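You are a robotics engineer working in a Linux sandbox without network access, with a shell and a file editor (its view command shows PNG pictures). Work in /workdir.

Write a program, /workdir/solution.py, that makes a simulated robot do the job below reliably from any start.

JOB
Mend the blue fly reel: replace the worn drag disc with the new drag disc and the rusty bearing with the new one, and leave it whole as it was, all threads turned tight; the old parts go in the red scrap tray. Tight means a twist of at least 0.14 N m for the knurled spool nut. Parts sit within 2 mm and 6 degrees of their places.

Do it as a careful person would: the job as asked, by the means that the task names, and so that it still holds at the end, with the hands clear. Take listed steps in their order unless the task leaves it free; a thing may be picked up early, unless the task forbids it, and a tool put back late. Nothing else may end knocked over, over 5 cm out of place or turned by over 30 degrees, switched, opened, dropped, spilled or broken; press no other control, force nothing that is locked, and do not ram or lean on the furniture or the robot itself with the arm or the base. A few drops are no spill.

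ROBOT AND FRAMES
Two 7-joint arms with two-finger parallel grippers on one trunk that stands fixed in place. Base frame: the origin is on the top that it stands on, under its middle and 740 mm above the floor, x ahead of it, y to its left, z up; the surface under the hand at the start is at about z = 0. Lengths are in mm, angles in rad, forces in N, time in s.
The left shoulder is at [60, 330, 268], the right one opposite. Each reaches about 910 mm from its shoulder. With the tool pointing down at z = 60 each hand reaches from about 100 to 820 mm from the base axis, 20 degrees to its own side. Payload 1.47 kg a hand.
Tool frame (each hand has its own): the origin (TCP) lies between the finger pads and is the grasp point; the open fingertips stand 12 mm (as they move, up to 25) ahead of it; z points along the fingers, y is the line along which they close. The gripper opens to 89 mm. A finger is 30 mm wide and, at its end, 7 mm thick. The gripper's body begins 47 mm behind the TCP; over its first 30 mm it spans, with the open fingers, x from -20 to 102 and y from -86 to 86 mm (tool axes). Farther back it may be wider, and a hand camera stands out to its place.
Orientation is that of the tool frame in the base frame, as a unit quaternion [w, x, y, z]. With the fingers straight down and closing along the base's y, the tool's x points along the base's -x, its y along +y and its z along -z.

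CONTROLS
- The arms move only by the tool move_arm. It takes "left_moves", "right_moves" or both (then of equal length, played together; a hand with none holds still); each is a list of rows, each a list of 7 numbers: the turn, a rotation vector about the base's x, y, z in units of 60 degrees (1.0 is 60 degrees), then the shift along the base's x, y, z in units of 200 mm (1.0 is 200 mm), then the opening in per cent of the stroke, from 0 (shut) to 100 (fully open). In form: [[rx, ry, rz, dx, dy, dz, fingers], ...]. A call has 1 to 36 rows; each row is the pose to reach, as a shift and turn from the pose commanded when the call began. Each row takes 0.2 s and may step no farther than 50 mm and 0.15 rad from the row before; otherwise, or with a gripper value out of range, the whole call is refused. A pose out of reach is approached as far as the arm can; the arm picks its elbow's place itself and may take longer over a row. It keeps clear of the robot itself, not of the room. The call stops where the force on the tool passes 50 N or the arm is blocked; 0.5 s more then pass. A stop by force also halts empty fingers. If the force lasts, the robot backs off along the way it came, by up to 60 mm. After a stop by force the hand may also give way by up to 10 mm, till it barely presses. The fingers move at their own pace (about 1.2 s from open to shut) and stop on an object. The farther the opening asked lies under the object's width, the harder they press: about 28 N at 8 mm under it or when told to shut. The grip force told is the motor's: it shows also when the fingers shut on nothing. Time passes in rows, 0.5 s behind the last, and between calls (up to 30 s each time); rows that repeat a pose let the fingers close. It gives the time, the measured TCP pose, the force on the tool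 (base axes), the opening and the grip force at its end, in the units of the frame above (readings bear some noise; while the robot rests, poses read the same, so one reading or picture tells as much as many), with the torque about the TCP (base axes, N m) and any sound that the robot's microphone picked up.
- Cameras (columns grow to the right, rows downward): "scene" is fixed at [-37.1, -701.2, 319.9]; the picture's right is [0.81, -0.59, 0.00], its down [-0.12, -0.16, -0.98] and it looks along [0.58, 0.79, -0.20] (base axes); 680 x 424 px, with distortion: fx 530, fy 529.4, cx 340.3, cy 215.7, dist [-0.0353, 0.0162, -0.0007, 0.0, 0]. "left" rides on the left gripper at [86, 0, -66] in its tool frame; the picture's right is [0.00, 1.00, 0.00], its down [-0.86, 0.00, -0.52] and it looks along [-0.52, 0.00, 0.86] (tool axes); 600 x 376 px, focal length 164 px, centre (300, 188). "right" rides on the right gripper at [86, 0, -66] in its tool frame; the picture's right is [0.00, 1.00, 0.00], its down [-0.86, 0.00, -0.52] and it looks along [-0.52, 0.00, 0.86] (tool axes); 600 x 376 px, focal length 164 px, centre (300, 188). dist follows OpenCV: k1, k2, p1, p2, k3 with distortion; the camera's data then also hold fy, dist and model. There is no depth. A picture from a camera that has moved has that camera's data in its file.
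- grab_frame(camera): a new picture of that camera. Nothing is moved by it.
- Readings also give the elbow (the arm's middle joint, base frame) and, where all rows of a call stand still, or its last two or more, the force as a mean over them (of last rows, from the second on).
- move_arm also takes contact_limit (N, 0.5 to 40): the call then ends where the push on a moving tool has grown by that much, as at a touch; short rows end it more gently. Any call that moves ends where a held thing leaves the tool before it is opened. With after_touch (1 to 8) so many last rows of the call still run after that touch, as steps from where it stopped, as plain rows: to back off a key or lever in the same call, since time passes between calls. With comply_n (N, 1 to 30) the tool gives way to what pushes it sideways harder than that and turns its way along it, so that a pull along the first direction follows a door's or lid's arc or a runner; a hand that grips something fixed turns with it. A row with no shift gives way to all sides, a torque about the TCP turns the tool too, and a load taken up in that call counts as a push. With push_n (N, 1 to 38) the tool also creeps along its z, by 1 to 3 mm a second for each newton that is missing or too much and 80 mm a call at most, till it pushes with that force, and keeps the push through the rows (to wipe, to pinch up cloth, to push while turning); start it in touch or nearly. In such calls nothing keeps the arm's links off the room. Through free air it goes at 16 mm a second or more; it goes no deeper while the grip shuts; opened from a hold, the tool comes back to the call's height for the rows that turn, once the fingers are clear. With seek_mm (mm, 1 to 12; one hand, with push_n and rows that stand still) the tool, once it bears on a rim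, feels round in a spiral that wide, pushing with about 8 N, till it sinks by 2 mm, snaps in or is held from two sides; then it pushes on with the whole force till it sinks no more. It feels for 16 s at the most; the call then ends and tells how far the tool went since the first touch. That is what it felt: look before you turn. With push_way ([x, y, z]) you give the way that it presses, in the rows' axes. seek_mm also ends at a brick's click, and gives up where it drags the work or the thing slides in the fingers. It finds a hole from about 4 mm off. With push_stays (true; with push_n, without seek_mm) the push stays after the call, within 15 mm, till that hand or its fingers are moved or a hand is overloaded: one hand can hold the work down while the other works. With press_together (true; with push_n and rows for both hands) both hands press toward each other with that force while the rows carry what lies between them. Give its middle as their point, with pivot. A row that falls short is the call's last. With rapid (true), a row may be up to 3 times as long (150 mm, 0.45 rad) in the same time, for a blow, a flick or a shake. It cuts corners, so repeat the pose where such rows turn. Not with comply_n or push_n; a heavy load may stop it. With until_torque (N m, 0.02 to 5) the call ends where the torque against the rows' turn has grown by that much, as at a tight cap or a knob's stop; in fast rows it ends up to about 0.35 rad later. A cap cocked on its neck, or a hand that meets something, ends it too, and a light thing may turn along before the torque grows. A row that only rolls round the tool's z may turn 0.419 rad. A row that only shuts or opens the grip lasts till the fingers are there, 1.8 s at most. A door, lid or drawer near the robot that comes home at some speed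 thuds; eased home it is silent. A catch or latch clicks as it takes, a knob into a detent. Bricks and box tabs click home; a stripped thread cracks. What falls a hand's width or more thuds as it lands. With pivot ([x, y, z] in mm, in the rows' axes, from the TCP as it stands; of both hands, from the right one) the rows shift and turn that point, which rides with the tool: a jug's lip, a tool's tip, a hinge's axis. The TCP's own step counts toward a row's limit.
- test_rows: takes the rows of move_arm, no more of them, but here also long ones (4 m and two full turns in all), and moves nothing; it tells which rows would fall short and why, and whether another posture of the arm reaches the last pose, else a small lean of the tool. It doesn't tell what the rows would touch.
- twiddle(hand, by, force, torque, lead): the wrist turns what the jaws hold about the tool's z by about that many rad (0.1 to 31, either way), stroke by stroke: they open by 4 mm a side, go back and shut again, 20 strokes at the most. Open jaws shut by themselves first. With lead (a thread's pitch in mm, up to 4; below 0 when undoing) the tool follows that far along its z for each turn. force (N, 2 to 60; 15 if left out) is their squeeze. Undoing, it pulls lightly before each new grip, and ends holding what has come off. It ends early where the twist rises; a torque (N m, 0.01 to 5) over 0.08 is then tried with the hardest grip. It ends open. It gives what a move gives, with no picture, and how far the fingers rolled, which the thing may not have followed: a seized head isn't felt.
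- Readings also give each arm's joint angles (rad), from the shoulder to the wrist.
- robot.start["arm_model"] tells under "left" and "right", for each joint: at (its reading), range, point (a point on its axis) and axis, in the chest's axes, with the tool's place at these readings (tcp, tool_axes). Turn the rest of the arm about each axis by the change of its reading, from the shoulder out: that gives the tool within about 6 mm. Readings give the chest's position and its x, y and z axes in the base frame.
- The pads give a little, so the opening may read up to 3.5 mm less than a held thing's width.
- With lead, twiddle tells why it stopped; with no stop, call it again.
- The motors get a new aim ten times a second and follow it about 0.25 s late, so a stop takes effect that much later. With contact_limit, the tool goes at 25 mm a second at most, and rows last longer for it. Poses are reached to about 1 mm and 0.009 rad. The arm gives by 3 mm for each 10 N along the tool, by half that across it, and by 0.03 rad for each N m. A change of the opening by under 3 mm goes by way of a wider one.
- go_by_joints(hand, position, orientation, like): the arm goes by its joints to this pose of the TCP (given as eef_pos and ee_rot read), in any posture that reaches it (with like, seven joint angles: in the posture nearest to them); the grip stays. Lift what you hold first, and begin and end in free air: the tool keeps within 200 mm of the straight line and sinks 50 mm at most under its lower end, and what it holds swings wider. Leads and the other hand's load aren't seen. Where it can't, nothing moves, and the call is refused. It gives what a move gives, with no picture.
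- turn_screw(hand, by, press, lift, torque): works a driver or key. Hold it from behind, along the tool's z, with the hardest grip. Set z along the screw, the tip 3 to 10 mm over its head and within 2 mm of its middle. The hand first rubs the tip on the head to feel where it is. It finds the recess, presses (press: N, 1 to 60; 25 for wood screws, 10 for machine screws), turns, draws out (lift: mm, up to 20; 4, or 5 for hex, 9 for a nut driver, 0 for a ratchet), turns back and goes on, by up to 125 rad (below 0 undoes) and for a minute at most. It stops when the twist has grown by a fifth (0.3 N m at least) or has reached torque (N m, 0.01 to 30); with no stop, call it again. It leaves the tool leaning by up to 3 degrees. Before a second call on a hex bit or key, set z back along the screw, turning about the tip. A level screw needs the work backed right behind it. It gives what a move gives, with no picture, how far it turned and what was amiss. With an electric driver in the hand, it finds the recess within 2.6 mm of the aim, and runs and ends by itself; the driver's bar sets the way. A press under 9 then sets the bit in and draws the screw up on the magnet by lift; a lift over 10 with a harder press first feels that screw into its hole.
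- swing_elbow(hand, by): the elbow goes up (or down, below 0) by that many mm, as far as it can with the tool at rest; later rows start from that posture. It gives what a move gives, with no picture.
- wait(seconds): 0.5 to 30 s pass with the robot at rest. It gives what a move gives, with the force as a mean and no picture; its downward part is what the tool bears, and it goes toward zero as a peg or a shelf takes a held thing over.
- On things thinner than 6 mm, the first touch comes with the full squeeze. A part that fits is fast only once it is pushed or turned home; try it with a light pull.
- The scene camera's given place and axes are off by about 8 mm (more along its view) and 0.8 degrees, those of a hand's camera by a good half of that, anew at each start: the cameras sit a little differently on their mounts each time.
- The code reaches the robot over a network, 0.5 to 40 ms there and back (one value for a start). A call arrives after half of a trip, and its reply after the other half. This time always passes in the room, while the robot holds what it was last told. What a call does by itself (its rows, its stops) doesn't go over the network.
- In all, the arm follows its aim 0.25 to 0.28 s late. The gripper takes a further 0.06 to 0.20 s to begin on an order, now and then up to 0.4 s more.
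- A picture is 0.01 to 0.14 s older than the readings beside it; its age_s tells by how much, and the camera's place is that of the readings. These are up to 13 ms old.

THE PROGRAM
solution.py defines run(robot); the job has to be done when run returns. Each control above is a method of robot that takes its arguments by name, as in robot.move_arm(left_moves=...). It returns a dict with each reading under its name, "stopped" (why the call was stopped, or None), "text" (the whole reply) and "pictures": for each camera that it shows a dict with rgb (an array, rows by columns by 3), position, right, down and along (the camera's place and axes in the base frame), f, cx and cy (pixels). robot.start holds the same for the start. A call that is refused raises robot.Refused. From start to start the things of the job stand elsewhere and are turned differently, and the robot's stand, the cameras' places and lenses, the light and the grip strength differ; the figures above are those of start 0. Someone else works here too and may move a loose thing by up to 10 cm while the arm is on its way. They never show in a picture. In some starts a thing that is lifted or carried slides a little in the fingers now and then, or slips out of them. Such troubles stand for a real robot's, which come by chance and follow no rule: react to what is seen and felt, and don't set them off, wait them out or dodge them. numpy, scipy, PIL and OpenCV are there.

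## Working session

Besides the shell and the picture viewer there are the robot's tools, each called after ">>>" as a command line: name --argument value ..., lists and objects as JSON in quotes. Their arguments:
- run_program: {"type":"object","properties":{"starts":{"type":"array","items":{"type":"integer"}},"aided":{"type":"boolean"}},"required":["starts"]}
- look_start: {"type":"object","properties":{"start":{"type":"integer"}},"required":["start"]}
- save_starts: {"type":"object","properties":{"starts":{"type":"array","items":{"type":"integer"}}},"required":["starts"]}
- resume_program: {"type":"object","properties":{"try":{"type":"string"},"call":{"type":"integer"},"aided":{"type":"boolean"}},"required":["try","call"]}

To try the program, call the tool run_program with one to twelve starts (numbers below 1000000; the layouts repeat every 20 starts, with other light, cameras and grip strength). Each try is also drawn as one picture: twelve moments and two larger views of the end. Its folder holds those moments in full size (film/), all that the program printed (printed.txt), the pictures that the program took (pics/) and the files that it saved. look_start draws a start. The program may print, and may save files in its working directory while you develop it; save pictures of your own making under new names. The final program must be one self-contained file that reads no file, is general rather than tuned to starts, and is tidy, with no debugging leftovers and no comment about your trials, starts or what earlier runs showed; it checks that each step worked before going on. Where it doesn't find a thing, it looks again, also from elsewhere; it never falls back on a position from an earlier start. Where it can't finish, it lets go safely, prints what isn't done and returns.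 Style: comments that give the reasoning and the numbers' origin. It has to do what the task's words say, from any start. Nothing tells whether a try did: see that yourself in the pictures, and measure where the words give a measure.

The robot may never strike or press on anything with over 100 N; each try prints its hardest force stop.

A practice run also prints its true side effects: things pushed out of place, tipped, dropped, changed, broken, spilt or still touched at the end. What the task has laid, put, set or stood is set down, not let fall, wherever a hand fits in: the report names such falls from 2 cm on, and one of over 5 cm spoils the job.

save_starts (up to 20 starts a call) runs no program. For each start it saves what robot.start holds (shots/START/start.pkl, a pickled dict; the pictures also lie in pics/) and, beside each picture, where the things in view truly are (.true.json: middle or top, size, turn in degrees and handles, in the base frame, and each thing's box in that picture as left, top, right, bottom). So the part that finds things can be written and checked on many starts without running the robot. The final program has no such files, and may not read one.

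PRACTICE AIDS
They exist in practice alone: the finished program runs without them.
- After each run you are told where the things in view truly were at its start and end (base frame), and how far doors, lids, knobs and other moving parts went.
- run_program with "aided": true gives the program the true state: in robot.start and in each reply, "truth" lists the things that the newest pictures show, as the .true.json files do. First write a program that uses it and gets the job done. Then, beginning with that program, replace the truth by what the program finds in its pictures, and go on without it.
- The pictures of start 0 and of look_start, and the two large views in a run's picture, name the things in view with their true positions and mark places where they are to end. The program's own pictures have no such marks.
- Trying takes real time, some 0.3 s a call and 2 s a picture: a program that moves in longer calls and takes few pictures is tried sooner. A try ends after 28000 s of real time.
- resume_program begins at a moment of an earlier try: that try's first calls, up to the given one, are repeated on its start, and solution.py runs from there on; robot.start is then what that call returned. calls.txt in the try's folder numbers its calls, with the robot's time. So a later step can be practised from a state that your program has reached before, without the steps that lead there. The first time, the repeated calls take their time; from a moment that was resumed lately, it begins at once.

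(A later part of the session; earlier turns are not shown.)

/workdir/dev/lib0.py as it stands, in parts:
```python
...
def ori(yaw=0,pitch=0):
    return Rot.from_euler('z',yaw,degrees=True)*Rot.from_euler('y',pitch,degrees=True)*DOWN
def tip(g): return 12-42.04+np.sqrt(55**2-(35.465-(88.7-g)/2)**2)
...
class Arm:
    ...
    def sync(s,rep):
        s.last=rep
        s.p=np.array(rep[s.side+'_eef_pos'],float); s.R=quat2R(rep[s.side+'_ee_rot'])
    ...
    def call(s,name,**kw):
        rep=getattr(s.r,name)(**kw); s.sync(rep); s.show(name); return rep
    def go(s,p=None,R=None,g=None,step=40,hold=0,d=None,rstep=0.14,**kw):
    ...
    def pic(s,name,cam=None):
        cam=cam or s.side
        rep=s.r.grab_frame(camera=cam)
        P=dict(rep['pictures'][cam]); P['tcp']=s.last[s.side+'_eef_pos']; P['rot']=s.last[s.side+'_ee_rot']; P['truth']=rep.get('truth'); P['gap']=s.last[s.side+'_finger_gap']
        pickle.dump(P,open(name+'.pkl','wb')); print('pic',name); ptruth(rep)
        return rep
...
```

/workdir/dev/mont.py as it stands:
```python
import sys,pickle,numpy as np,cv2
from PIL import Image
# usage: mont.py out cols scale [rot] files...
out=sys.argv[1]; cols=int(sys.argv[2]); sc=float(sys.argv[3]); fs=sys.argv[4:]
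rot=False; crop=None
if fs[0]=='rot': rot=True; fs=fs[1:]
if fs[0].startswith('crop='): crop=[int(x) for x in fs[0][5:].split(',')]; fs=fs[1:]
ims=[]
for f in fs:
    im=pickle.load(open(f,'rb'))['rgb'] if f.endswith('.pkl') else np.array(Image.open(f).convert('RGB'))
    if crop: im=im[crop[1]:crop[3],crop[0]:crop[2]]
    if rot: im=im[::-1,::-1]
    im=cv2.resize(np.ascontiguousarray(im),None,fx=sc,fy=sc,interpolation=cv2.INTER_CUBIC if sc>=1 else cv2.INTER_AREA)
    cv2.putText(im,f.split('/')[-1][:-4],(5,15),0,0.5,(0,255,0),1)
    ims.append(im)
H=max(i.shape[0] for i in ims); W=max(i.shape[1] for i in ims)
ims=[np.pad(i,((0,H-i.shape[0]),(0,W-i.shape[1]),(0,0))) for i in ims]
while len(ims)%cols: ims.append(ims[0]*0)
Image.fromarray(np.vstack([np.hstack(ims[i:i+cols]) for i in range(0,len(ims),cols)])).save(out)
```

>>> resume_program --try "runs/004_start0" --call 34 --aided true

```text
start 0: the program ran to its end; ended at 345 s after 107 calls; force stops 0; side effects: none; picture: runs/006_start0/film.png
truly, at the start (base frame, mm): new drag disc middle [364.0, -241.0, 5.0], turned -158.0 degrees; new bearing middle [354.0, 125.0, 4.0], turned -43.0 degrees; reel spool middle [348.0, 0.0, 52.0], turned -90.0 degrees; knurled spool nut middle [348.0, 0.0, 72.0], turned -90.0 degrees; red scrap tray top [448.0, 300.0, 4.0], turned -93.0 degrees; scrap tray middle [448.0, 300.0, 11.0], turned -93.0 degrees; reel leaflet middle [598.0, -26.0, 133.0], turned -80.0 degrees
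truly, at the end (base frame, mm): new drag disc middle [364.0, -241.0, 5.0], turned -158.0 degrees; clutch plate middle [220.0, -41.0, 6.0], turned -90.0 degrees; new bearing middle [354.0, 125.0, 4.0], turned -43.0 degrees; reel spool middle [329.0, -150.0, 24.0], turned -90.0 degrees; knurled spool nut middle [231.0, -130.0, 6.0], turned -105.0 degrees; worn drag disc middle [447.0, 258.0, 15.0], turned -90.0 degrees; red scrap tray top [447.0, 291.0, 4.0], turned -92.0 degrees; reel leaflet middle [598.0, -26.0, 133.0], turned -80.0 degrees; scrap tray middle [447.0, 291.0, 11.0], turned -92.0 degrees
'foot_top_z': [0.0, 12.0]}
   T {'name': 'worn drag disc', 'centre': [447.0, 258.0, 15.0], 'size': [50.0, 50.0, 9.0], 'yaw': -90.0, 'tilt': 15, 'foot_top_z': [1.0, 28.0]}
   T {'name': 'rusty bearing', 'centre': [439.0, 266.0, 8.0], 'size': [22.0, 22.0, 7.0], 'yaw': -88.0, 'tilt': 0, 'foot_top_z': [4.0, 11.0]}
go 341.6 [320.0, -0.5, 84.9] [  0.3 -15.1   0.1] F [-0.5, 0.8, -0.1] T [0.01, -0.01, -0.03] gap 89.1 0.1 None
pic d2
   T {'name': 'new drag disc', 'centre': [364.0, -241.0, 5.0], 'size': [50.0, 50.0, 9.0], 'yaw': -158.0, 'tilt': 0, 'foot_top_z': [0.0, 9.0]}
   T {'name': 'clutch plate', 'centre': [220.0, -41.0, 6.0], 'size': [48.0, 48.0, 11.0], 'yaw': -90.0, 'tilt': 0, 'foot_top_z': [0.0, 11.0]}
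   T {'name': 'new bearing', 'centre': [354.0, 125.0, 4.0], 'size': [22.0, 22.0, 7.0], 'yaw': -43.0, 'tilt': 0, 'foot_top_z': [0.0, 7.0]}
   T {'name': 'reel spool', 'centre': [329.0, -150.0, 24.0], 'size': [100.0, 100.0, 48.0], 'yaw': -90.0, 'tilt': 0, 'foot_top_z': [0.0, 49.0]}
   T {'name': 'knurled spool nut', 'centre': [231.0, -130.0, 6.0], 'size': [28.0, 28.0, 12.0], 'yaw': -105.0, 'tilt': 0, 'foot_top_z': [0.0, 12.0]}
   T {'name': 'worn drag disc', 'centre': [447.0, 258.0, 15.0], 'size': [50.0, 50.0, 9.0], 'yaw': -90.0, 'tilt': 15, 'foot_top_z': [1.0, 28.0]}
   T {'name': 'rusty bearing', 'centre': [439.0, 266.0, 8.0], 'size': [22.0, 22.0, 7.0], 'yaw': -88.0, 'tilt': 0, 'foot_top_z': [4.0, 11.0]}
go 343.8 [400.4, 0.2, 97.4] [-0.1 15.1 -0. ] F [0.7, -0.5, -1.1] T [0.04, -0.02, -0.02] gap 89.1 0.0 None
pic d3
   T {'name': 'new drag disc', 'centre': [364.0, -241.0, 5.0], 'size': [50.0, 50.0, 9.0], 'yaw': -158.0, 'tilt': 0, 'foot_top_z': [0.0, 9.0]}
   T {'name': 'clutch plate', 'centre': [220.0, -41.0, 6.0], 'size': [48.0, 48.0, 11.0], 'yaw': -90.0, 'tilt': 0, 'foot_top_z': [0.0, 11.0]}
   T {'name': 'new bearing', 'centre': [354.0, 125.0, 4.0], 'size': [22.0, 22.0, 7.0], 'yaw': -43.0, 'tilt': 0, 'foot_top_z': [0.0, 7.0]}
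   T {'name': 'reel spool', 'centre': [329.0, -150.0, 24.0], 'size': [100.0, 100.0, 48.0], 'yaw': -90.0, 'tilt': 0, 'foot_top_z': [0.0, 49.0]}
   T {'name': 'knurled spool nut', 'centre': [231.0, -130.0, 6.0], 'size': [28.0, 28.0, 12.0], 'yaw': -105.0, 'tilt': 0, 'foot_top_z': [0.0, 12.0]}
   T {'name': 'worn drag disc', 'centre': [447.0, 258.0, 15.0], 'size': [50.0, 50.0, 9.0], 'yaw': -90.0, 'tilt': 15, 'foot_top_z': [1.0, 28.0]}
go 344.8 [349.0, -0.9, 114.9] [-0.1  0.2 -0. ] F [0.1, -0.4, 0.3] T [0.0, -0.02, 0.05] gap 89.1 0.1 None
```

```bash
cd /workdir; R=$(ls -d runs/* | tail -1); grep -v "new drag\|new bear\|^left_\|> stopped\|spool nut" $R/printed.txt | sed 's/(right hand).*//' | awk '!/^   T/ || !s[$0]++' | cut -c1-170;  python3 dev/mont.py pics/m3.png 3 2.6 crop=180,80,420,280 $R/[a-d][1-3].pkl; tail -1 $R/calls.txt
```

```text
twiddle 219.8 [347.7, 0.5, 103.8] [-0.2  0.2 29.4] F [0.5, -0.1, 0.0] T [0.04, 0.0, 0.0] gap 26.9 27.6 it has come off its thread and is still held
      > fingers rolled: -3.142
      > strokes: 2
go 220.5 [346.8, -0.2, 134.1] [-0.2  0.1 29.4] F [0.3, -0.2, 0.1] T [0.0, 0.03, 0.01] gap 26.8 0.0 None
go 222.2 [230.4, -128.7, 128.8] [0.  0.1 0.1] F [-0.5, 0.1, 0.4] T [-0.01, -0.01, -0.01] gap 26.8 27.2 None
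go 223.4 [231.7, -129.4, 40.7] [0.  0.1 0.1] F [-0.6, 0.3, 0.7] T [-0.05, 0.08, 0.01] gap 26.8 27.4 None
go 226.0 [230.7, -130.5, 25.2] [0.1 0.1 0.1] F [-0.1, -0.2, 0.9] T [-0.03, 0.05, -0.02] gap 26.8 27.7 stopped in row 10 
go 227.1 [230.7, -130.6, 25.1] [0.1 0.1 0.1] F [-0.5, 0.8, -0.2] T [-0.04, 0.0, -0.02] gap 45.1 0.0 None
go 228.2 [230.4, -132.1, 116.5] [ 0.2 -0.   0.1] F [-0.4, -0.8, 0.0] T [0.0, 0.05, 0.03] gap 45.1 0.0 None
go 229.9 [346.1, 0.8, 109.3] [-0.2  0.1 -0. ] F [0.6, 0.1, -0.6] T [-0.02, -0.03, 0.0] gap 0.3 20.0 None
go 230.7 [345.8, 0.3, 109.3] [-0.2  0.   0. ] F [-0.7, -0.5, 0.2] T [0.02, -0.01, -0.01] gap 0.3 19.6 None
go 231.4 [347.9, 1.2, 105.4] [-0.2  0.   0. ] F [0.4, 0.2, -0.1] T [-0.01, 0.0, 0.01] gap 0.3 20.3 None
go 234.1 [350.6, 0.7, 98.2] [-0.2  0.   0. ] F [0.0, -0.8, 1.5] T [0.01, 0.04, 0.01] gap 0.3 20.3 stopped in row 9 
go 235.3 [347.8, 0.0, 112.0] [0.3 0.1 0. ] F [0.2, -0.1, 0.4] T [0.01, 0.01, -0.01] gap 32.7 0.0 None
go 236.4 [347.5, 0.7, 89.6] [ 0.  -0.1 -0.1] F [-0.1, -0.4, 1.0] T [0.01, 0.01, -0.02] gap 32.7 0.1 None
go 237.2 [348.0, -0.1, 91.5] [ 0.  -0.1 -0.1] F [0.2, 0.2, 0.5] T [-0.02, 0.01, -0.02] gap 32.7 0.0 None
go 239.5 [349.0, -1.0, 83.8] [ 0.  -0.1 -0.1] F [0.5, 1.0, -0.3] T [0.06, -0.02, 0.0] gap 32.7 0.0 None
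go 240.2 [348.9, -0.9, 83.9] [ 0.  -0.1 -0.1] F [0.3, 0.6, 0.3] T [-0.02, 0.01, 0.0] gap 32.7 0.0 None
go 241.6 [348.9, -0.4, 83.9] [ 0.1 -0.1 -0. ] F [-0.5, 2.0, -0.2] T [0.02, -0.03, 0.02] gap 24.8 24.6 None
go 243.1 [348.7, 0.1, 92.3] [ 0.  -0.1 -0.1] F [1.0, 0.6, -2.5] T [0.02, -0.02, 0.02] gap 24.8 24.0 None
pic h64
   T {'name': 'reel spool', 'centre': [348.0, 0.0, 61.0], 'size': [100.0, 100.0, 48.0], 'yaw': -90.0, 'tilt': 0, 'foot_top_z': [36.0, 85.0]}
go 245.7 [348.0, -0.2, 144.5] [ 0.  -0.1 -0.1] F [-0.5, 0.3, -0.4] T [-0.02, -0.02, -0.02] gap 24.8 24.1 None
pic i64
   T {'name': 'reel spool', 'centre': [347.0, 0.0, 113.0], 'size': [100.0, 100.0, 48.0], 'yaw': -90.0, 'tilt': 0, 'foot_top_z': [88.0, 137.0]}
go 247.2 [330.0, -149.1, 149.5] [-0.2  0.1 -0. ] F [0.2, -0.4, -1.2] T [0.02, 0.0, 0.01] gap 24.8 23.3 None
go 248.1 [330.7, -149.1, 71.3] [ 0.2 -0.1  0.1] F [-0.2, -0.1, -1.5] T [-0.02, -0.02, -0.02] gap 24.8 23.8 None
go 250.0 [330.6, -151.2, 56.1] [ 0.2 -0.1  0.1] F [0.0, 0.3, 0.0] T [0.04, 0.0, 0.02] gap 24.8 24.1 stopped in row 7 
go 251.1 [330.6, -151.2, 56.0] [ 0.2 -0.1  0.1] F [0.4, 0.2, -0.1] T [-0.05, 0.01, 0.0] gap 39.4 0.0 None
go 252.3 [329.7, -151.3, 146.5] [ 0.3 -0.2  0.1] F [0.6, -0.4, -0.8] T [-0.02, 0.02, 0.02] gap 39.4 0.0 None
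pic j64
   T {'name': 'clutch plate', 'centre': [348.0, 0.0, 40.0], 'size': [48.0, 48.0, 11.0], 'yaw': -90.0, 'tilt': 0, 'foot_top_z': [34.0, 45.0]}
   T {'name': 'reel spool', 'centre': [329.0, -150.0, 24.0], 'size': [100.0, 100.0, 48.0], 'yaw': -90.0, 'tilt': 0, 'foot_top_z': [0.0, 49.0]}
   T {'name': 'worn drag disc', 'centre': [348.0, 0.0, 30.0], 'size': [50.0, 50.0, 9.0], 'yaw': -90.0, 'tilt': 0, 'foot_top_z': [25.0, 34.0]}
   T {'name': 'rusty bearing', 'centre': [348.0, 0.0, 49.0], 'size': [22.0, 22.0, 7.0], 'yaw': -90.0, 'tilt': 0, 'foot_top_z': [45.0, 52.0]}
go 254.4 [349.6, -0.7, 128.5] [-0.2  0.2 -0.1] F [0.1, -0.7, -0.6] T [0.05, 0.0, 0.0] gap 88.7 0.1 None
go 255.1 [347.5, -1.0, 90.1] [-0.1  0.2  0.3] F [-0.5, 0.4, -0.8] T [0.01, 0.0, 0.0] gap 88.7 0.1 None
pic a1
go 256.9 [319.2, 2.2, 84.4] [  0.2 -14.9  -0.4] F [0.0, -0.3, -0.3] T [0.03, 0.01, 0.0] gap 88.7 0.0 None
pic a2
go 258.2 [397.7, 0.0, 95.9] [ 0.1 14.8  0.1] F [-0.5, -0.8, -0.2] T [-0.03, -0.05, 0.01] gap 88.7 0.0 None
pic a3
go 259.2 [348.1, 0.4, 114.1] [-0.2 -0.1  0. ] F [-0.3, -0.1, 0.0] T [0.0, 0.01, -0.01] gap 88.7 0.2 None
go 260.4 [348.9, 0.3, 113.4] [ 0.5 -0.1  0.1] F [0.0, 0.4, -0.7] T [-0.01, -0.01, -0.02] gap 30.5 0.0 None
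go 261.8 [348.6, -0.7, 77.9] [0.  0.2 0.1] F [0.5, 0.8, -0.7] T [0.01, 0.02, -0.01] gap 30.5 0.0 None
go 262.5 [347.4, -0.1, 79.2] [-0.3 -0.2 -0.3] F [-0.4, 0.6, 0.9] T [-0.02, 0.02, -0.02] gap 30.5 0.0 None
go 264.8 [347.6, -0.2, 71.4] [-0.3 -0.2 -0.3] F [0.2, 0.5, -0.5] T [-0.01, -0.02, 0.0] gap 30.5 0.0 None
go 265.6 [347.6, -0.1, 71.6] [-0.3 -0.2 -0.3] F [-0.7, 0.2, 0.3] T [0.01, -0.01, 0.0] gap 30.5 0.1 None
go 267.2 [347.6, -0.1, 71.6] [-0.3 -0.2 -0.3] F [-0.6, 1.1, 0.3] T [-0.02, 0.01, 0.02] gap 21.8 27.8 None
go 268.7 [347.2, 0.2, 82.3] [-0.3 -0.2 -0.3] F [1.4, 0.7, -0.1] T [0.02, -0.02, 0.01] gap 21.8 27.6 None
pic h52
   T {'name': 'rusty bearing', 'centre': [348.0, 0.0, 60.0], 'size': [22.0, 22.0, 7.0], 'yaw': -90.0, 'tilt': 0, 'foot_top_z': [56.0, 63.0]}
go 271.3 [347.5, 0.4, 132.0] [-0.2 -0.2 -0.3] F [-0.1, 0.5, -1.0] T [-0.03, -0.01, -0.02] gap 21.8 27.8 None
pic i52
   T {'name': 'rusty bearing', 'centre': [348.0, 0.0, 109.0], 'size': [22.0, 22.0, 7.0], 'yaw': -90.0, 'tilt': 0, 'foot_top_z': [106.0, 113.0]}
go 273.6 [438.7, 272.8, 146.7] [-0.1 -0.1  0.1] F [-0.6, 0.6, -0.2] T [-0.01, 0.01, -0.03] gap 21.8 28.0 None
      > right hand out of reach, approached as far as the arm can: row 8 (row 8: the arm is stretched; short by 27.0 mm and 0.0 rad)
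go 274.4 [439.2, 273.9, 138.3] [-0.1  0.   0. ] F [0.7, -0.1, 0.1] T [0.04, -0.03, 0.0] gap 21.8 27.5 None
      > right hand out of reach, approached as far as the arm can: row 1 (row 1: the arm is stretched; short by 19.0 mm and 0.0 rad)
go 278.8 [438.8, 274.2, 85.6] [-0.1 -0.1  0. ] F [0.4, 0.7, -0.1] T [0.0, 0.01, 0.0] gap 21.8 27.9 None
go 279.9 [438.8, 274.2, 85.6] [-0.1 -0.1  0. ] F [0.0, -0.4, 0.2] T [0.02, -0.05, 0.0] gap 36.9 0.1 None
go 281.0 [437.8, 275.1, 144.4] [ 0.1 -0.1  0.1] F [-0.6, -0.4, 0.4] T [0.0, 0.02, -0.02] gap 36.9 0.0 None
      > right hand out of reach, approached as far as the arm can: row 3 (row 3: the arm would meet the other arm; short by 32.0 mm and 0.0 rad)
pic j52
   T {'name': 'rusty bearing', 'centre': [439.0, 275.0, 8.0], 'size': [22.0, 22.0, 7.0], 'yaw': -89.0, 'tilt': 0, 'foot_top_z': [4.0, 11.0]}
go 283.5 [348.5, -3.1, 126.9] [ 0.  -0.1  0. ] F [0.2, -0.2, 0.2] T [0.03, 0.0, -0.01] gap 88.4 0.1 None
go 284.2 [348.2, 1.3, 90.5] [-0.2  0.1 -0. ] F [0.3, 0.4, 0.5] T [-0.01, 0.0, -0.02] gap 88.4 0.0 None
pic b1
go 285.2 [317.5, -0.8, 86.5] [  0.5 -14.9  -0.1] F [0.3, 0.3, 1.0] T [0.01, 0.0, 0.01] gap 88.4 0.0 None
pic b2
go 286.6 [401.8, 0.9, 95.5] [-0.1 15.2  0.2] F [1.5, 0.8, 0.3] T [-0.01, 0.0, -0.02] gap 88.4 0.0 None
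pic b3
go 287.5 [347.4, 0.1, 113.3] [-0.2 -0.1 -0.1] F [-0.2, 0.2, 0.5] T [-0.03, -0.02, 0.02] gap 88.4 0.0 None
go 288.8 [346.9, -0.2, 112.4] [-0.2  0.   0. ] F [-0.3, 1.2, 0.7] T [0.01, -0.02, -0.01] gap 31.5 0.1 None
go 290.3 [348.3, -0.9, 71.7] [0.5 0.1 0. ] F [-0.3, 0.2, 0.0] T [0.0, -0.01, 0.02] gap 31.5 0.0 None
go 291.0 [348.3, 0.4, 71.8] [-0.2 -0.  -0.1] F [-0.5, 1.1, -0.9] T [0.03, -0.01, 0.01] gap 31.5 0.0 None
go 293.4 [348.1, 0.5, 63.6] [-0.2  0.   0. ] F [-0.2, -0.2, 1.1] T [0.01, 0.0, 0.03] gap 31.5 0.0 None
go 294.1 [348.1, 0.6, 64.6] [-0.2  0.   0. ] F [0.3, -1.3, 0.1] T [-0.01, 0.02, -0.01] gap 31.5 0.0 None
go 295.2 [348.2, 0.7, 64.6] [-0.1  0.   0. ] F [0.9, 0.4, -0.5] T [-0.01, 0.01, 0.0] gap 18.6 10.0 None
go 296.8 [347.7, 0.2, 74.6] [-0.2  0.   0. ] F [0.3, 0.5, 0.1] T [0.01, 0.02, -0.03] gap 18.6 10.7 None
pic h45
   T {'name': 'clutch plate', 'centre': [348.0, 0.0, 50.0], 'size': [48.0, 48.0, 11.0], 'yaw': -90.0, 'tilt': 0, 'foot_top_z': [44.0, 56.0]}
go 299.3 [348.0, 0.8, 124.3] [-0.2  0.   0. ] F [-0.4, 0.6, -0.6] T [0.03, -0.05, -0.02] gap 18.6 10.5 None
pic i45
   T {'name': 'clutch plate', 'centre': [348.0, 1.0, 99.0], 'size': [48.0, 48.0, 11.0], 'yaw': -90.0, 'tilt': 0, 'foot_top_z': [94.0, 105.0]}
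go 300.7 [218.8, -40.2, 149.2] [ 0.  -0.1 -0.1] F [0.4, 0.0, -1.4] T [0.01, 0.01, 0.01] gap 18.6 10.0 None
go 301.6 [221.4, -39.2, 71.0] [-0.1 -0.1  0. ] F [0.8, 0.7, -1.0] T [0.01, 0.0, -0.01] gap 18.6 10.9 None
go 305.3 [220.6, -40.8, 29.8] [ 0.  -0.1 -0.1] F [-0.2, 0.8, 0.4] T [0.03, -0.01, -0.01] gap 18.6 10.9 stopped in row 16 
go 306.7 [220.6, -40.8, 29.8] [ 0.  -0.1 -0.1] F [-0.5, 0.7, -0.5] T [0.05, 0.0, 0.0] gap 38.4 0.1 None
go 308.0 [220.1, -40.2, 120.2] [ 0.  -0.1 -0.1] F [-0.3, 0.4, 0.0] T [0.05, 0.0, 0.01] gap 38.4 0.1 None
pic j45
   T {'name': 'clutch plate', 'centre': [220.0, -41.0, 6.0], 'size': [48.0, 48.0, 11.0], 'yaw': -90.0, 'tilt': 0, 'foot_top_z': [0.0, 11.0]}
go 310.1 [349.3, -0.8, 131.1] [-0.1  0.1  0.1] F [0.5, -0.1, 0.3] T [-0.01, -0.01, -0.03] gap 88.4 0.1 None
go 311.8 [348.8, -1.3, 87.3] [ 0.2 -0.   0.1] F [-0.4, 1.2, 0.0] T [0.0, -0.01, 0.04] gap 88.4 0.0 None
pic c1
go 312.9 [317.5, 0.6, 84.7] [ -0.1 -15.1   0. ] F [-0.2, 1.1, -0.5] T [0.0, -0.02, 0.01] gap 88.4 0.1 None
pic c2
go 314.4 [400.2, 1.3, 96.4] [ 0.2 14.9  0. ] F [0.8, -0.2, 0.5] T [-0.01, -0.01, 0.0] gap 88.4 0.1 None
pic c3
go 315.3 [347.5, -1.4, 115.2] [-0.3 -0.  -0.2] F [0.2, -0.6, -0.4] T [0.03, 0.0, -0.02] gap 88.4 0.1 None
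go 316.6 [348.4, 1.0, 112.3] [ 0.2  0.  -0.1] F [-0.2, -0.4, 1.0] T [0.01, -0.01, 0.0] gap 57.4 0.0 None
go 318.3 [347.0, -0.2, 57.9] [0.1 0.1 0. ] F [0.9, -0.5, 0.5] T [0.02, 0.03, 0.03] gap 57.4 0.0 None
go 319.1 [348.6, 0.0, 58.0] [0.1 0.1 0. ] F [0.4, 0.4, 0.1] T [0.0, 0.03, 0.0] gap 57.4 0.1 None
go 321.4 [348.8, 0.3, 48.8] [0.1 0.1 0. ] F [0.0, -0.4, 0.0] T [0.0, 0.03, 0.03] gap 57.4 0.1 None
go 322.1 [348.6, 0.5, 50.1] [0.1 0.1 0. ] F [-1.1, 0.1, 0.1] T [0.0, -0.01, -0.01] gap 57.4 0.1 None
go 323.4 [348.6, 0.6, 50.3] [0.2 0.1 0. ] F [-0.4, -1.2, 0.3] T [0.02, -0.01, -0.01] gap 49.9 23.5 None
go 325.0 [347.5, 0.1, 60.2] [0.1 0.1 0. ] F [0.1, 0.2, -0.2] T [-0.02, 0.03, 0.01] gap 49.9 23.6 None
pic h31
   T {'name': 'worn drag disc', 'centre': [347.0, 0.0, 40.0], 'size': [50.0, 50.0, 9.0], 'yaw': -90.0, 'tilt': 0, 'foot_top_z': [35.0, 44.0]}
go 327.7 [348.5, -0.4, 109.9] [-0.1  0.2 -0. ] F [-0.2, -0.1, -0.9] T [0.02, 0.01, 0.03] gap 49.9 23.5 None
pic i31
   T {'name': 'worn drag disc', 'centre': [347.0, 0.0, 89.0], 'size': [50.0, 50.0, 9.0], 'yaw': -90.0, 'tilt': 1, 'foot_top_z': [84.0, 94.0]}
go 330.1 [448.2, 264.9, 150.1] [-0.2 -0.2  0. ] F [-1.3, 0.8, -0.3] T [-0.01, 0.0, 0.01] gap 49.9 23.4 None
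go 331.4 [447.6, 263.7, 70.0] [0.2 0.  0. ] F [0.2, -0.6, -0.4] T [0.02, 0.0, 0.02] gap 49.9 23.1 None
go 334.6 [447.3, 265.8, 37.1] [ 0.1 -0.1 -0. ] F [0.1, 0.4, 0.9] T [-0.03, 0.0, 0.02] gap 49.9 23.3 stopped in row 13 
go 335.7 [447.7, 265.5, 37.0] [ 0.2 -0.1 -0. ] F [0.7, 0.7, 1.5] T [0.01, -0.01, -0.01] gap 64.7 0.0 None
go 337.6 [447.2, 265.3, 126.9] [ 0.1 -0.1 -0. ] F [0.1, 0.2, 0.7] T [0.01, 0.02, 0.0] gap 64.7 0.1 None
pic j31
   T {'name': 'worn drag disc', 'centre': [447.0, 258.0, 15.0], 'size': [50.0, 50.0, 9.0], 'yaw': -90.0, 'tilt': 15, 'foot_top_z': [1.0, 28.0]}
go 339.9 [345.4, 1.3, 128.4] [ 0.2 -0.1 -0. ] F [-0.5, 0.5, 0.3] T [0.01, 0.03, 0.01] gap 89.1 0.0 None
go 340.7 [347.4, -0.0, 89.7] [-0.3  0.2 -0. ] F [-0.2, -0.1, -0.1] T [-0.01, -0.01, -0.02] gap 89.1 0.0 None
pic d1
   T {'name': 'rusty bearing', 'centre': [439.0, 266.0, 8.0], 'size': [22.0, 22.0, 7.0], 'yaw': -88.0, 'tilt': 0, 'foot_top_z': [4.0, 11.0]}
go 341.6 [320.0, -0.5, 84.9] [  0.3 -15.1   0.1] F [-0.5, 0.8, -0.1] T [0.01, -0.01, -0.03] gap 89.1 0.1 None
pic d2
go 343.8 [400.4, 0.2, 97.4] [-0.1 15.1 -0. ] F [0.7, -0.5, -1.1] T [0.04, -0.02, -0.02] gap 89.1 0.0 None
pic d3
go 344.8 [349.0, -0.9, 114.9] [-0.1  0.2 -0. ] F [0.1, -0.4, 0.3] T [0.0, -0.02, 0.05] gap 89.1 0.1 None
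141 344.8 s move_arm
```

View /workdir/pics/m3.png

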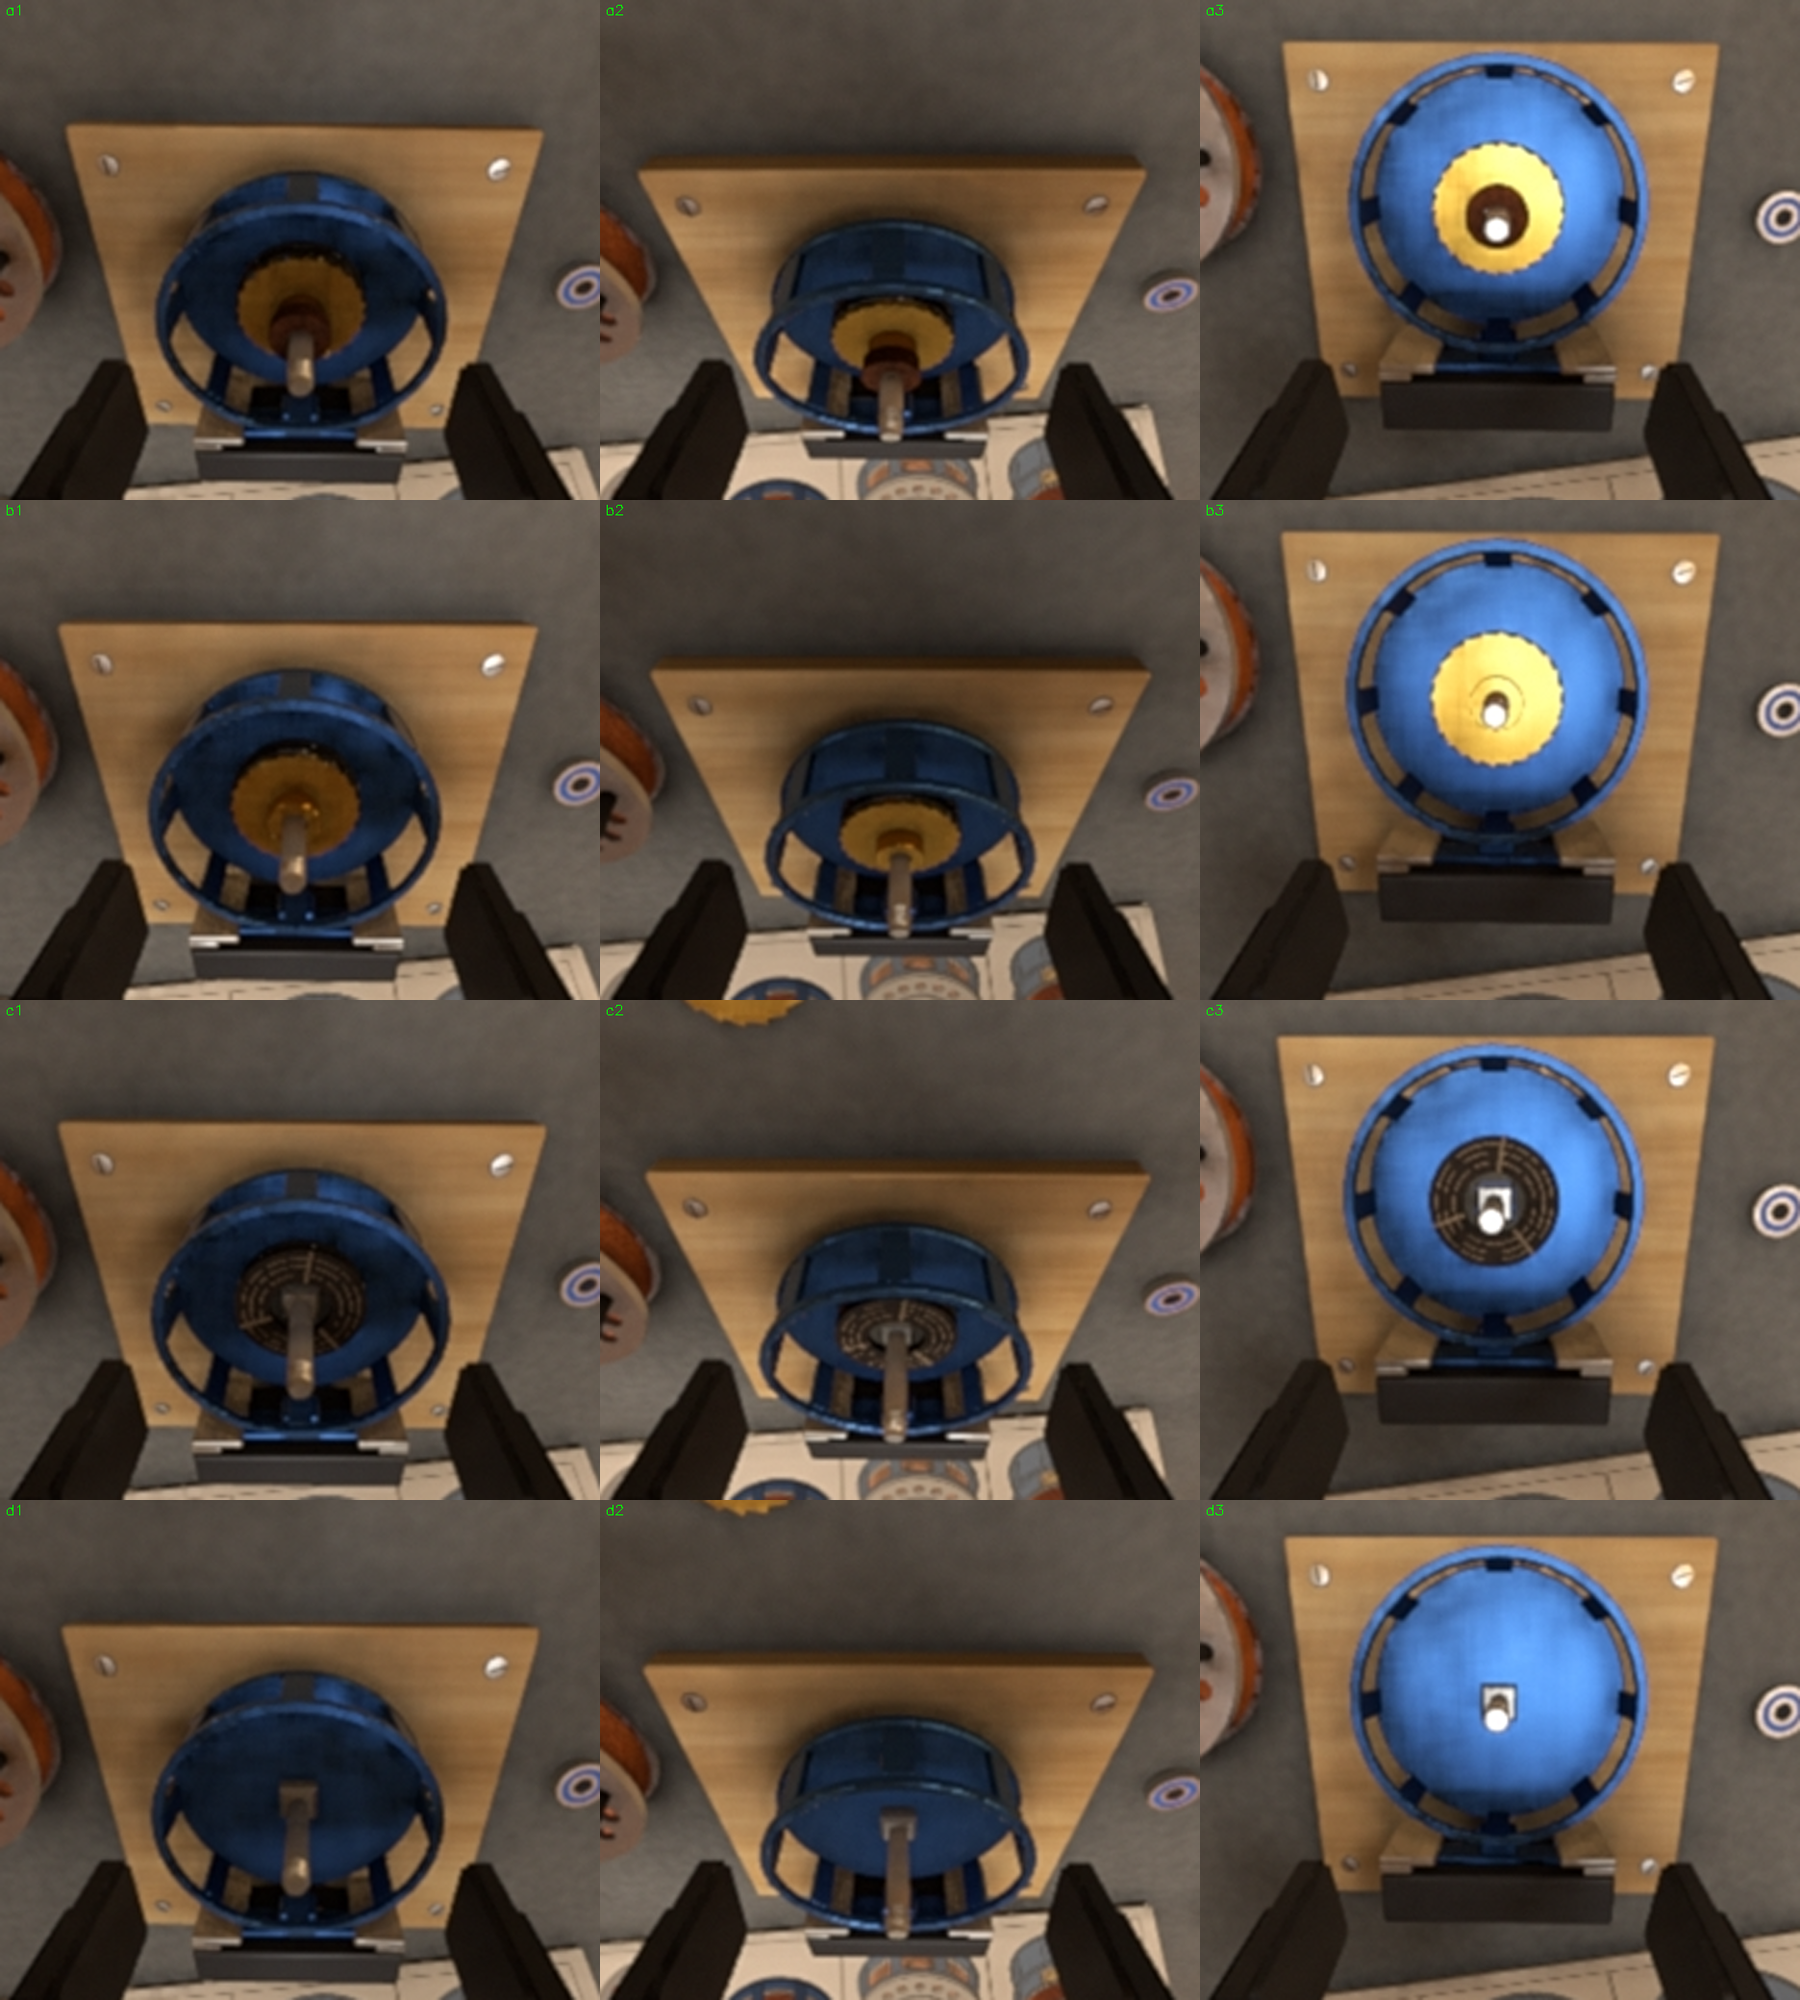

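```bash
cd /workdir
python3 - <<'E'
import pickle,glob,numpy as np
for s in sorted(int(s.split('/')[-1]) for s in glob.glob('shots/*')):
    d=pickle.load(open(f'shots/{s}/start.pkl','rb'))
    o=[]
    for k in ('left','right'):
        P=d['pictures'][k]; o.append((np.round(P['position']-d[k+'_eef_pos']).tolist(),np.round(P['along'],2).tolist(),P['f'],P['cx'],P['cy'],P.get('dist'),P['rgb'].shape[:2]))
    print(s,*o[0],'|',*o[1][:3],d['pictures']['scene'].get('model'),d['pictures']['scene']['f'])
E
cat > dev/e5.py <<'E'
def run(robot):
    a=Arm(robot,'right'); b=Arm(robot,'left')
    L=open('log.txt','w')
    def q(R): x=R.as_quat(); return [float(v) for v in (x[3],x[0],x[1],x[2])]
    def test(h,p,dyaw,z1=150):
        d=np.array(p)-h.p
        rows=[[0,0,dyaw/60,0,0,0,40],[0,0,dyaw/60,d[0]/200,d[1]/200,(z1-h.p[2])/200,40],[0,0,dyaw/60,d[0]/200,d[1]/200,d[2]/200,40]]
        t=time.time()
        rep=robot.test_rows(**{h.side+'_moves':[[float(x) for x in r] for r in rows]})
        print('TEST',h.side,p,dyaw,{k:v for k,v in rep.items() if k not in('text','pictures','truth')},round(time.time()-t,1),file=L)
    def st(h): print('ST',h.side,h.last[h.side+'_eef_pos'],h.last[h.side+'_joint angles'],h.last[h.side+'_elbow'],h.last['clock'],file=L)
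    b.go([435,300,540],ori(90)); st(b)
    a.go([400,-200,330],ori(-90)); st(a)
    for p in ([57,-206,27],[12,-176,27],[19,-103,25],[148,0,50],[735,-30,27]):
        for dy in (90,0,-90,-170): test(a,p,dy)
    for p in ([57,-206,27],[12,-176,27]):
        for dy in (-90,0,90): test(b,p,dy)
    rep=a.call('go_by_joints',hand='right',position=[330,-200,150],orientation=q(ori(-90)),like=[0.45,-0.3,0,2.4,0,1.0,-1.1]); st(a)
    rng=np.random.default_rng(0)
    c=np.array([330,-200,150.])
    for size,n,kw in [(0.,3,{}),(0.2,8,{}),(1,8,{}),(3,8,{}),(10,8,{}),(10,6,{'contact_limit':5})]:
        for i in range(n):
            d=rng.normal(size=3); d*=size/np.linalg.norm(d); c+=d
            rep=robot.move_arm(right_moves=[[0,0,0]+[float(x) for x in d/200]+[100]],**kw); a.sync(rep)
            e1=a.p-c; r1=(a.R*ori(-90).inv()).as_rotvec(degrees=True)
            a.sync(robot.wait(seconds=0.5))
            print('N',size,kw,np.round(d,1),np.round(e1,1),np.round(a.p-c,1),np.round(r1,1),file=L)
    for p,yaw in (([57,-206,100],-90),([12,-176,100],-90)):
        try:
            a.call('go_by_joints',hand='right',position=p,orientation=q(ori(yaw))); st(a); a.pic('x%d'%p[0],'scene')
            test(a,[p[0],p[1],27],0,100)
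        except robot.Refused as e: print('REF',e,file=L)
    L.close()
E
cat dev/lib0.py dev/e5.py > solution.py
```

```text
0 [-86.0, 0.0, 65.0] [0.52, 0.0, -0.86] 164.3 300.0 188.0 None (376, 600) | [-87.0, -0.0, 66.0] [0.52, 0.0, -0.86] 164.3 radial 530.0
1 [-86.0, -0.0, 66.0] [0.52, 0.0, -0.86] 164.3 300.0 188.0 None (376, 600) | [-86.0, 0.0, 66.0] [0.52, 0.0, -0.86] 164.3 radial 516.6
2 [-86.0, 1.0, 65.0] [0.52, 0.0, -0.86] 164.3 300.0 188.0 None (376, 600) | [-87.0, 0.0, 66.0] [0.52, -0.0, -0.86] 164.3 radial 545.6
3 [-87.0, 0.0, 66.0] [0.52, 0.0, -0.86] 164.3 300.0 188.0 None (376, 600) | [-87.0, -1.0, 66.0] [0.52, 0.0, -0.86] 164.3 radial 523.4
4 [-86.0, -1.0, 66.0] [0.52, 0.0, -0.86] 164.3 300.0 188.0 None (376, 600) | [-86.0, 0.0, 66.0] [0.52, 0.0, -0.86] 164.3 radial 545.6
5 [-86.0, 1.0, 65.0] [0.52, -0.0, -0.86] 164.3 300.0 188.0 None (376, 600) | [-87.0, 0.0, 65.0] [0.52, -0.0, -0.86] 164.3 radial 545.6
6 [-86.0, 0.0, 66.0] [0.52, 0.0, -0.86] 164.3 300.0 188.0 None (376, 600) | [-87.0, 0.0, 66.0] [0.52, 0.0, -0.86] 164.3 radial 545.6
7 [-86.0, 1.0, 65.0] [0.52, -0.0, -0.86] 164.3 300.0 188.0 None (376, 600) | [-87.0, 1.0, 66.0] [0.52, -0.0, -0.86] 164.3 radial 411.7
8 [-86.0, -1.0, 66.0] [0.52, -0.0, -0.86] 164.3 300.0 188.0 None (376, 600) | [-86.0, 0.0, 66.0] [0.52, -0.0, -0.86] 164.3 radial 538.9
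9 [-87.0, 1.0, 66.0] [0.52, -0.0, -0.86] 164.3 300.0 188.0 None (376, 600) | [-87.0, -0.0, 66.0] [0.52, -0.0, -0.86] 164.3 radial 446.3
10 [-86.0, -0.0, 66.0] [0.52, 0.0, -0.86] 164.3 300.0 188.0 None (376, 600) | [-86.0, 0.0, 66.0] [0.52, 0.0, -0.86] 164.3 radial 545.6
11 [-87.0, 0.0, 66.0] [0.52, -0.0, -0.86] 164.3 300.0 188.0 None (376, 600) | [-87.0, 0.0, 66.0] [0.52, -0.0, -0.86] 164.3 radial 545.6
12 [-86.0, 0.0, 65.0] [0.52, -0.0, -0.86] 164.3 300.0 188.0 None (376, 600) | [-87.0, -0.0, 66.0] [0.52, -0.0, -0.86] 164.3 radial 475.5
13 [-87.0, -0.0, 66.0] [0.52, 0.0, -0.86] 164.3 300.0 188.0 None (376, 600) | [-87.0, -0.0, 66.0] [0.52, 0.0, -0.86] 164.3 radial 539.9
14 [-86.0, -0.0, 65.0] [0.52, 0.0, -0.86] 164.3 300.0 188.0 None (376, 600) | [-86.0, 1.0, 65.0] [0.52, 0.0, -0.86] 164.3 radial 534.2
15 [-87.0, -0.0, 66.0] [0.52, -0.0, -0.85] 164.3 300.0 188.0 None (376, 600) | [-86.0, 0.0, 66.0] [0.52, 0.0, -0.86] 164.3 radial 545.6
16 [-86.0, 0.0, 66.0] [0.52, 0.0, -0.86] 164.3 300.0 188.0 None (376, 600) | [-86.0, 0.0, 65.0] [0.52, 0.0, -0.86] 164.3 radial 503.4
17 [-87.0, 0.0, 66.0] [0.52, 0.0, -0.86] 164.3 300.0 188.0 None (376, 600) | [-87.0, -0.0, 66.0] [0.52, 0.0, -0.86] 164.3 radial 545.6
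19 [-87.0, -0.0, 66.0] [0.52, -0.0, -0.86] 164.3 300.0 188.0 None (376, 600) | [-86.0, -0.0, 66.0] [0.52, 0.0, -0.86] 164.3 radial 545.6
```

>>> run_program --starts '[3]' --aided true

```text
start 3: the program ran to its end; ended at 84 s after 117 calls; force stops 0; side effects: none; picture: runs/007_start3/film.png
truly, at the start (base frame, mm): new drag disc middle [19.0, -103.0, 5.0], turned -53.0 degrees; new bearing middle [57.0, -206.0, 4.0], turned -110.0 degrees; reel spool middle [148.0, 0.0, 52.0], turned -90.0 degrees; knurled spool nut middle [148.0, 0.0, 72.0], turned -90.0 degrees; red scrap tray top [248.0, 300.0, 4.0], turned -93.0 degrees; reel leaflet middle [416.0, -17.0, 133.0], turned -100.0 degrees; scrap tray middle [248.0, 300.0, 11.0], turned -93.0 degrees; reel oil bottle middle [478.0, -520.0, 48.0], turned -90.0 degrees
truly, at the end (base frame, mm): new drag disc middle [19.0, -103.0, 5.0], turned -53.0 degrees; new bearing middle [57.0, -206.0, 4.0], turned -110.0 degrees; reel spool middle [148.0, 0.0, 52.0], turned -90.0 degrees; red scrap tray top [248.0, 300.0, 4.0], turned -93.0 degrees
go 2.9 [436.2, 300.4, 542.3] [-0.3  0.2 90.3] F [0.4, -0.7, 0.2] T [0.05, 0.01, 0.0] gap 88.8 0.0 None
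go 5.8 [400.0, -200.7, 330.2] [  0.2  -0.1 -90.3] F [-0.5, -0.2, 0.1] T [0.02, -0.01, -0.02] gap 88.8 0.0 None
go_by_joints 7.3 [330.3, -199.6, 150.1] [  0.   0. -90.] F [0.2, 0.2, 0.1] T [0.03, 0.0, 0.03] gap 88.8 0.0 None
go_by_joints 82.8 [57.4, -206.1, 99.4] [ -0.    0.2 -90.2] F [-0.1, 0.6, 0.4] T [-0.03, -0.02, 0.01] gap 88.8 0.0 None
pic x57
   T {'name': 'new drag disc', 'centre': [19.0, -103.0, 5.0], 'size': [50.0, 50.0, 9.0], 'yaw': -53.0, 'tilt': 0, 'foot_top_z': [0.0, 9.0]}
   T {'name': 'new bearing', 'centre': [57.0, -206.0, 4.0], 'size': [22.0, 22.0, 7.0], 'yaw': -110.0, 'tilt': 0, 'foot_top_z': [0.0, 7.0]}
   T {'name': 'reel spool', 'centre': [148.0, 0.0, 52.0], 'size': [100.0, 100.0, 48.0], 'yaw': -90.0, 'tilt': 0, 'foot_top_z': [28.0, 76.0]}
   T {'name': 'knurled spool nut', 'centre': [148.0, 0.0, 72.0], 'size': [28.0, 28.0, 12.0], 'yaw': -90.0, 'tilt': 0, 'foot_top_z': [66.0, 78.0]}
go_by_joints 84.0 [12.0, -176.3, 100.1] [  0.   -0.2 -90.2] F [-0.3, 0.2, 0.6] T [0.02, -0.03, -0.01] gap 88.8 0.0 None
pic x12
   T {'name': 'new drag disc', 'centre': [19.0, -103.0, 5.0], 'size': [50.0, 50.0, 9.0], 'yaw': -53.0, 'tilt': 0, 'foot_top_z': [0.0, 9.0]}
   T {'name': 'new bearing', 'centre': [57.0, -206.0, 4.0], 'size': [22.0, 22.0, 7.0], 'yaw': -110.0, 'tilt': 0, 'foot_top_z': [0.0, 7.0]}
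   T {'name': 'reel spool', 'centre': [148.0, 0.0, 52.0], 'size': [100.0, 100.0, 48.0], 'yaw': -90.0, 'tilt': 0, 'foot_top_z': [28.0, 76.0]}
```

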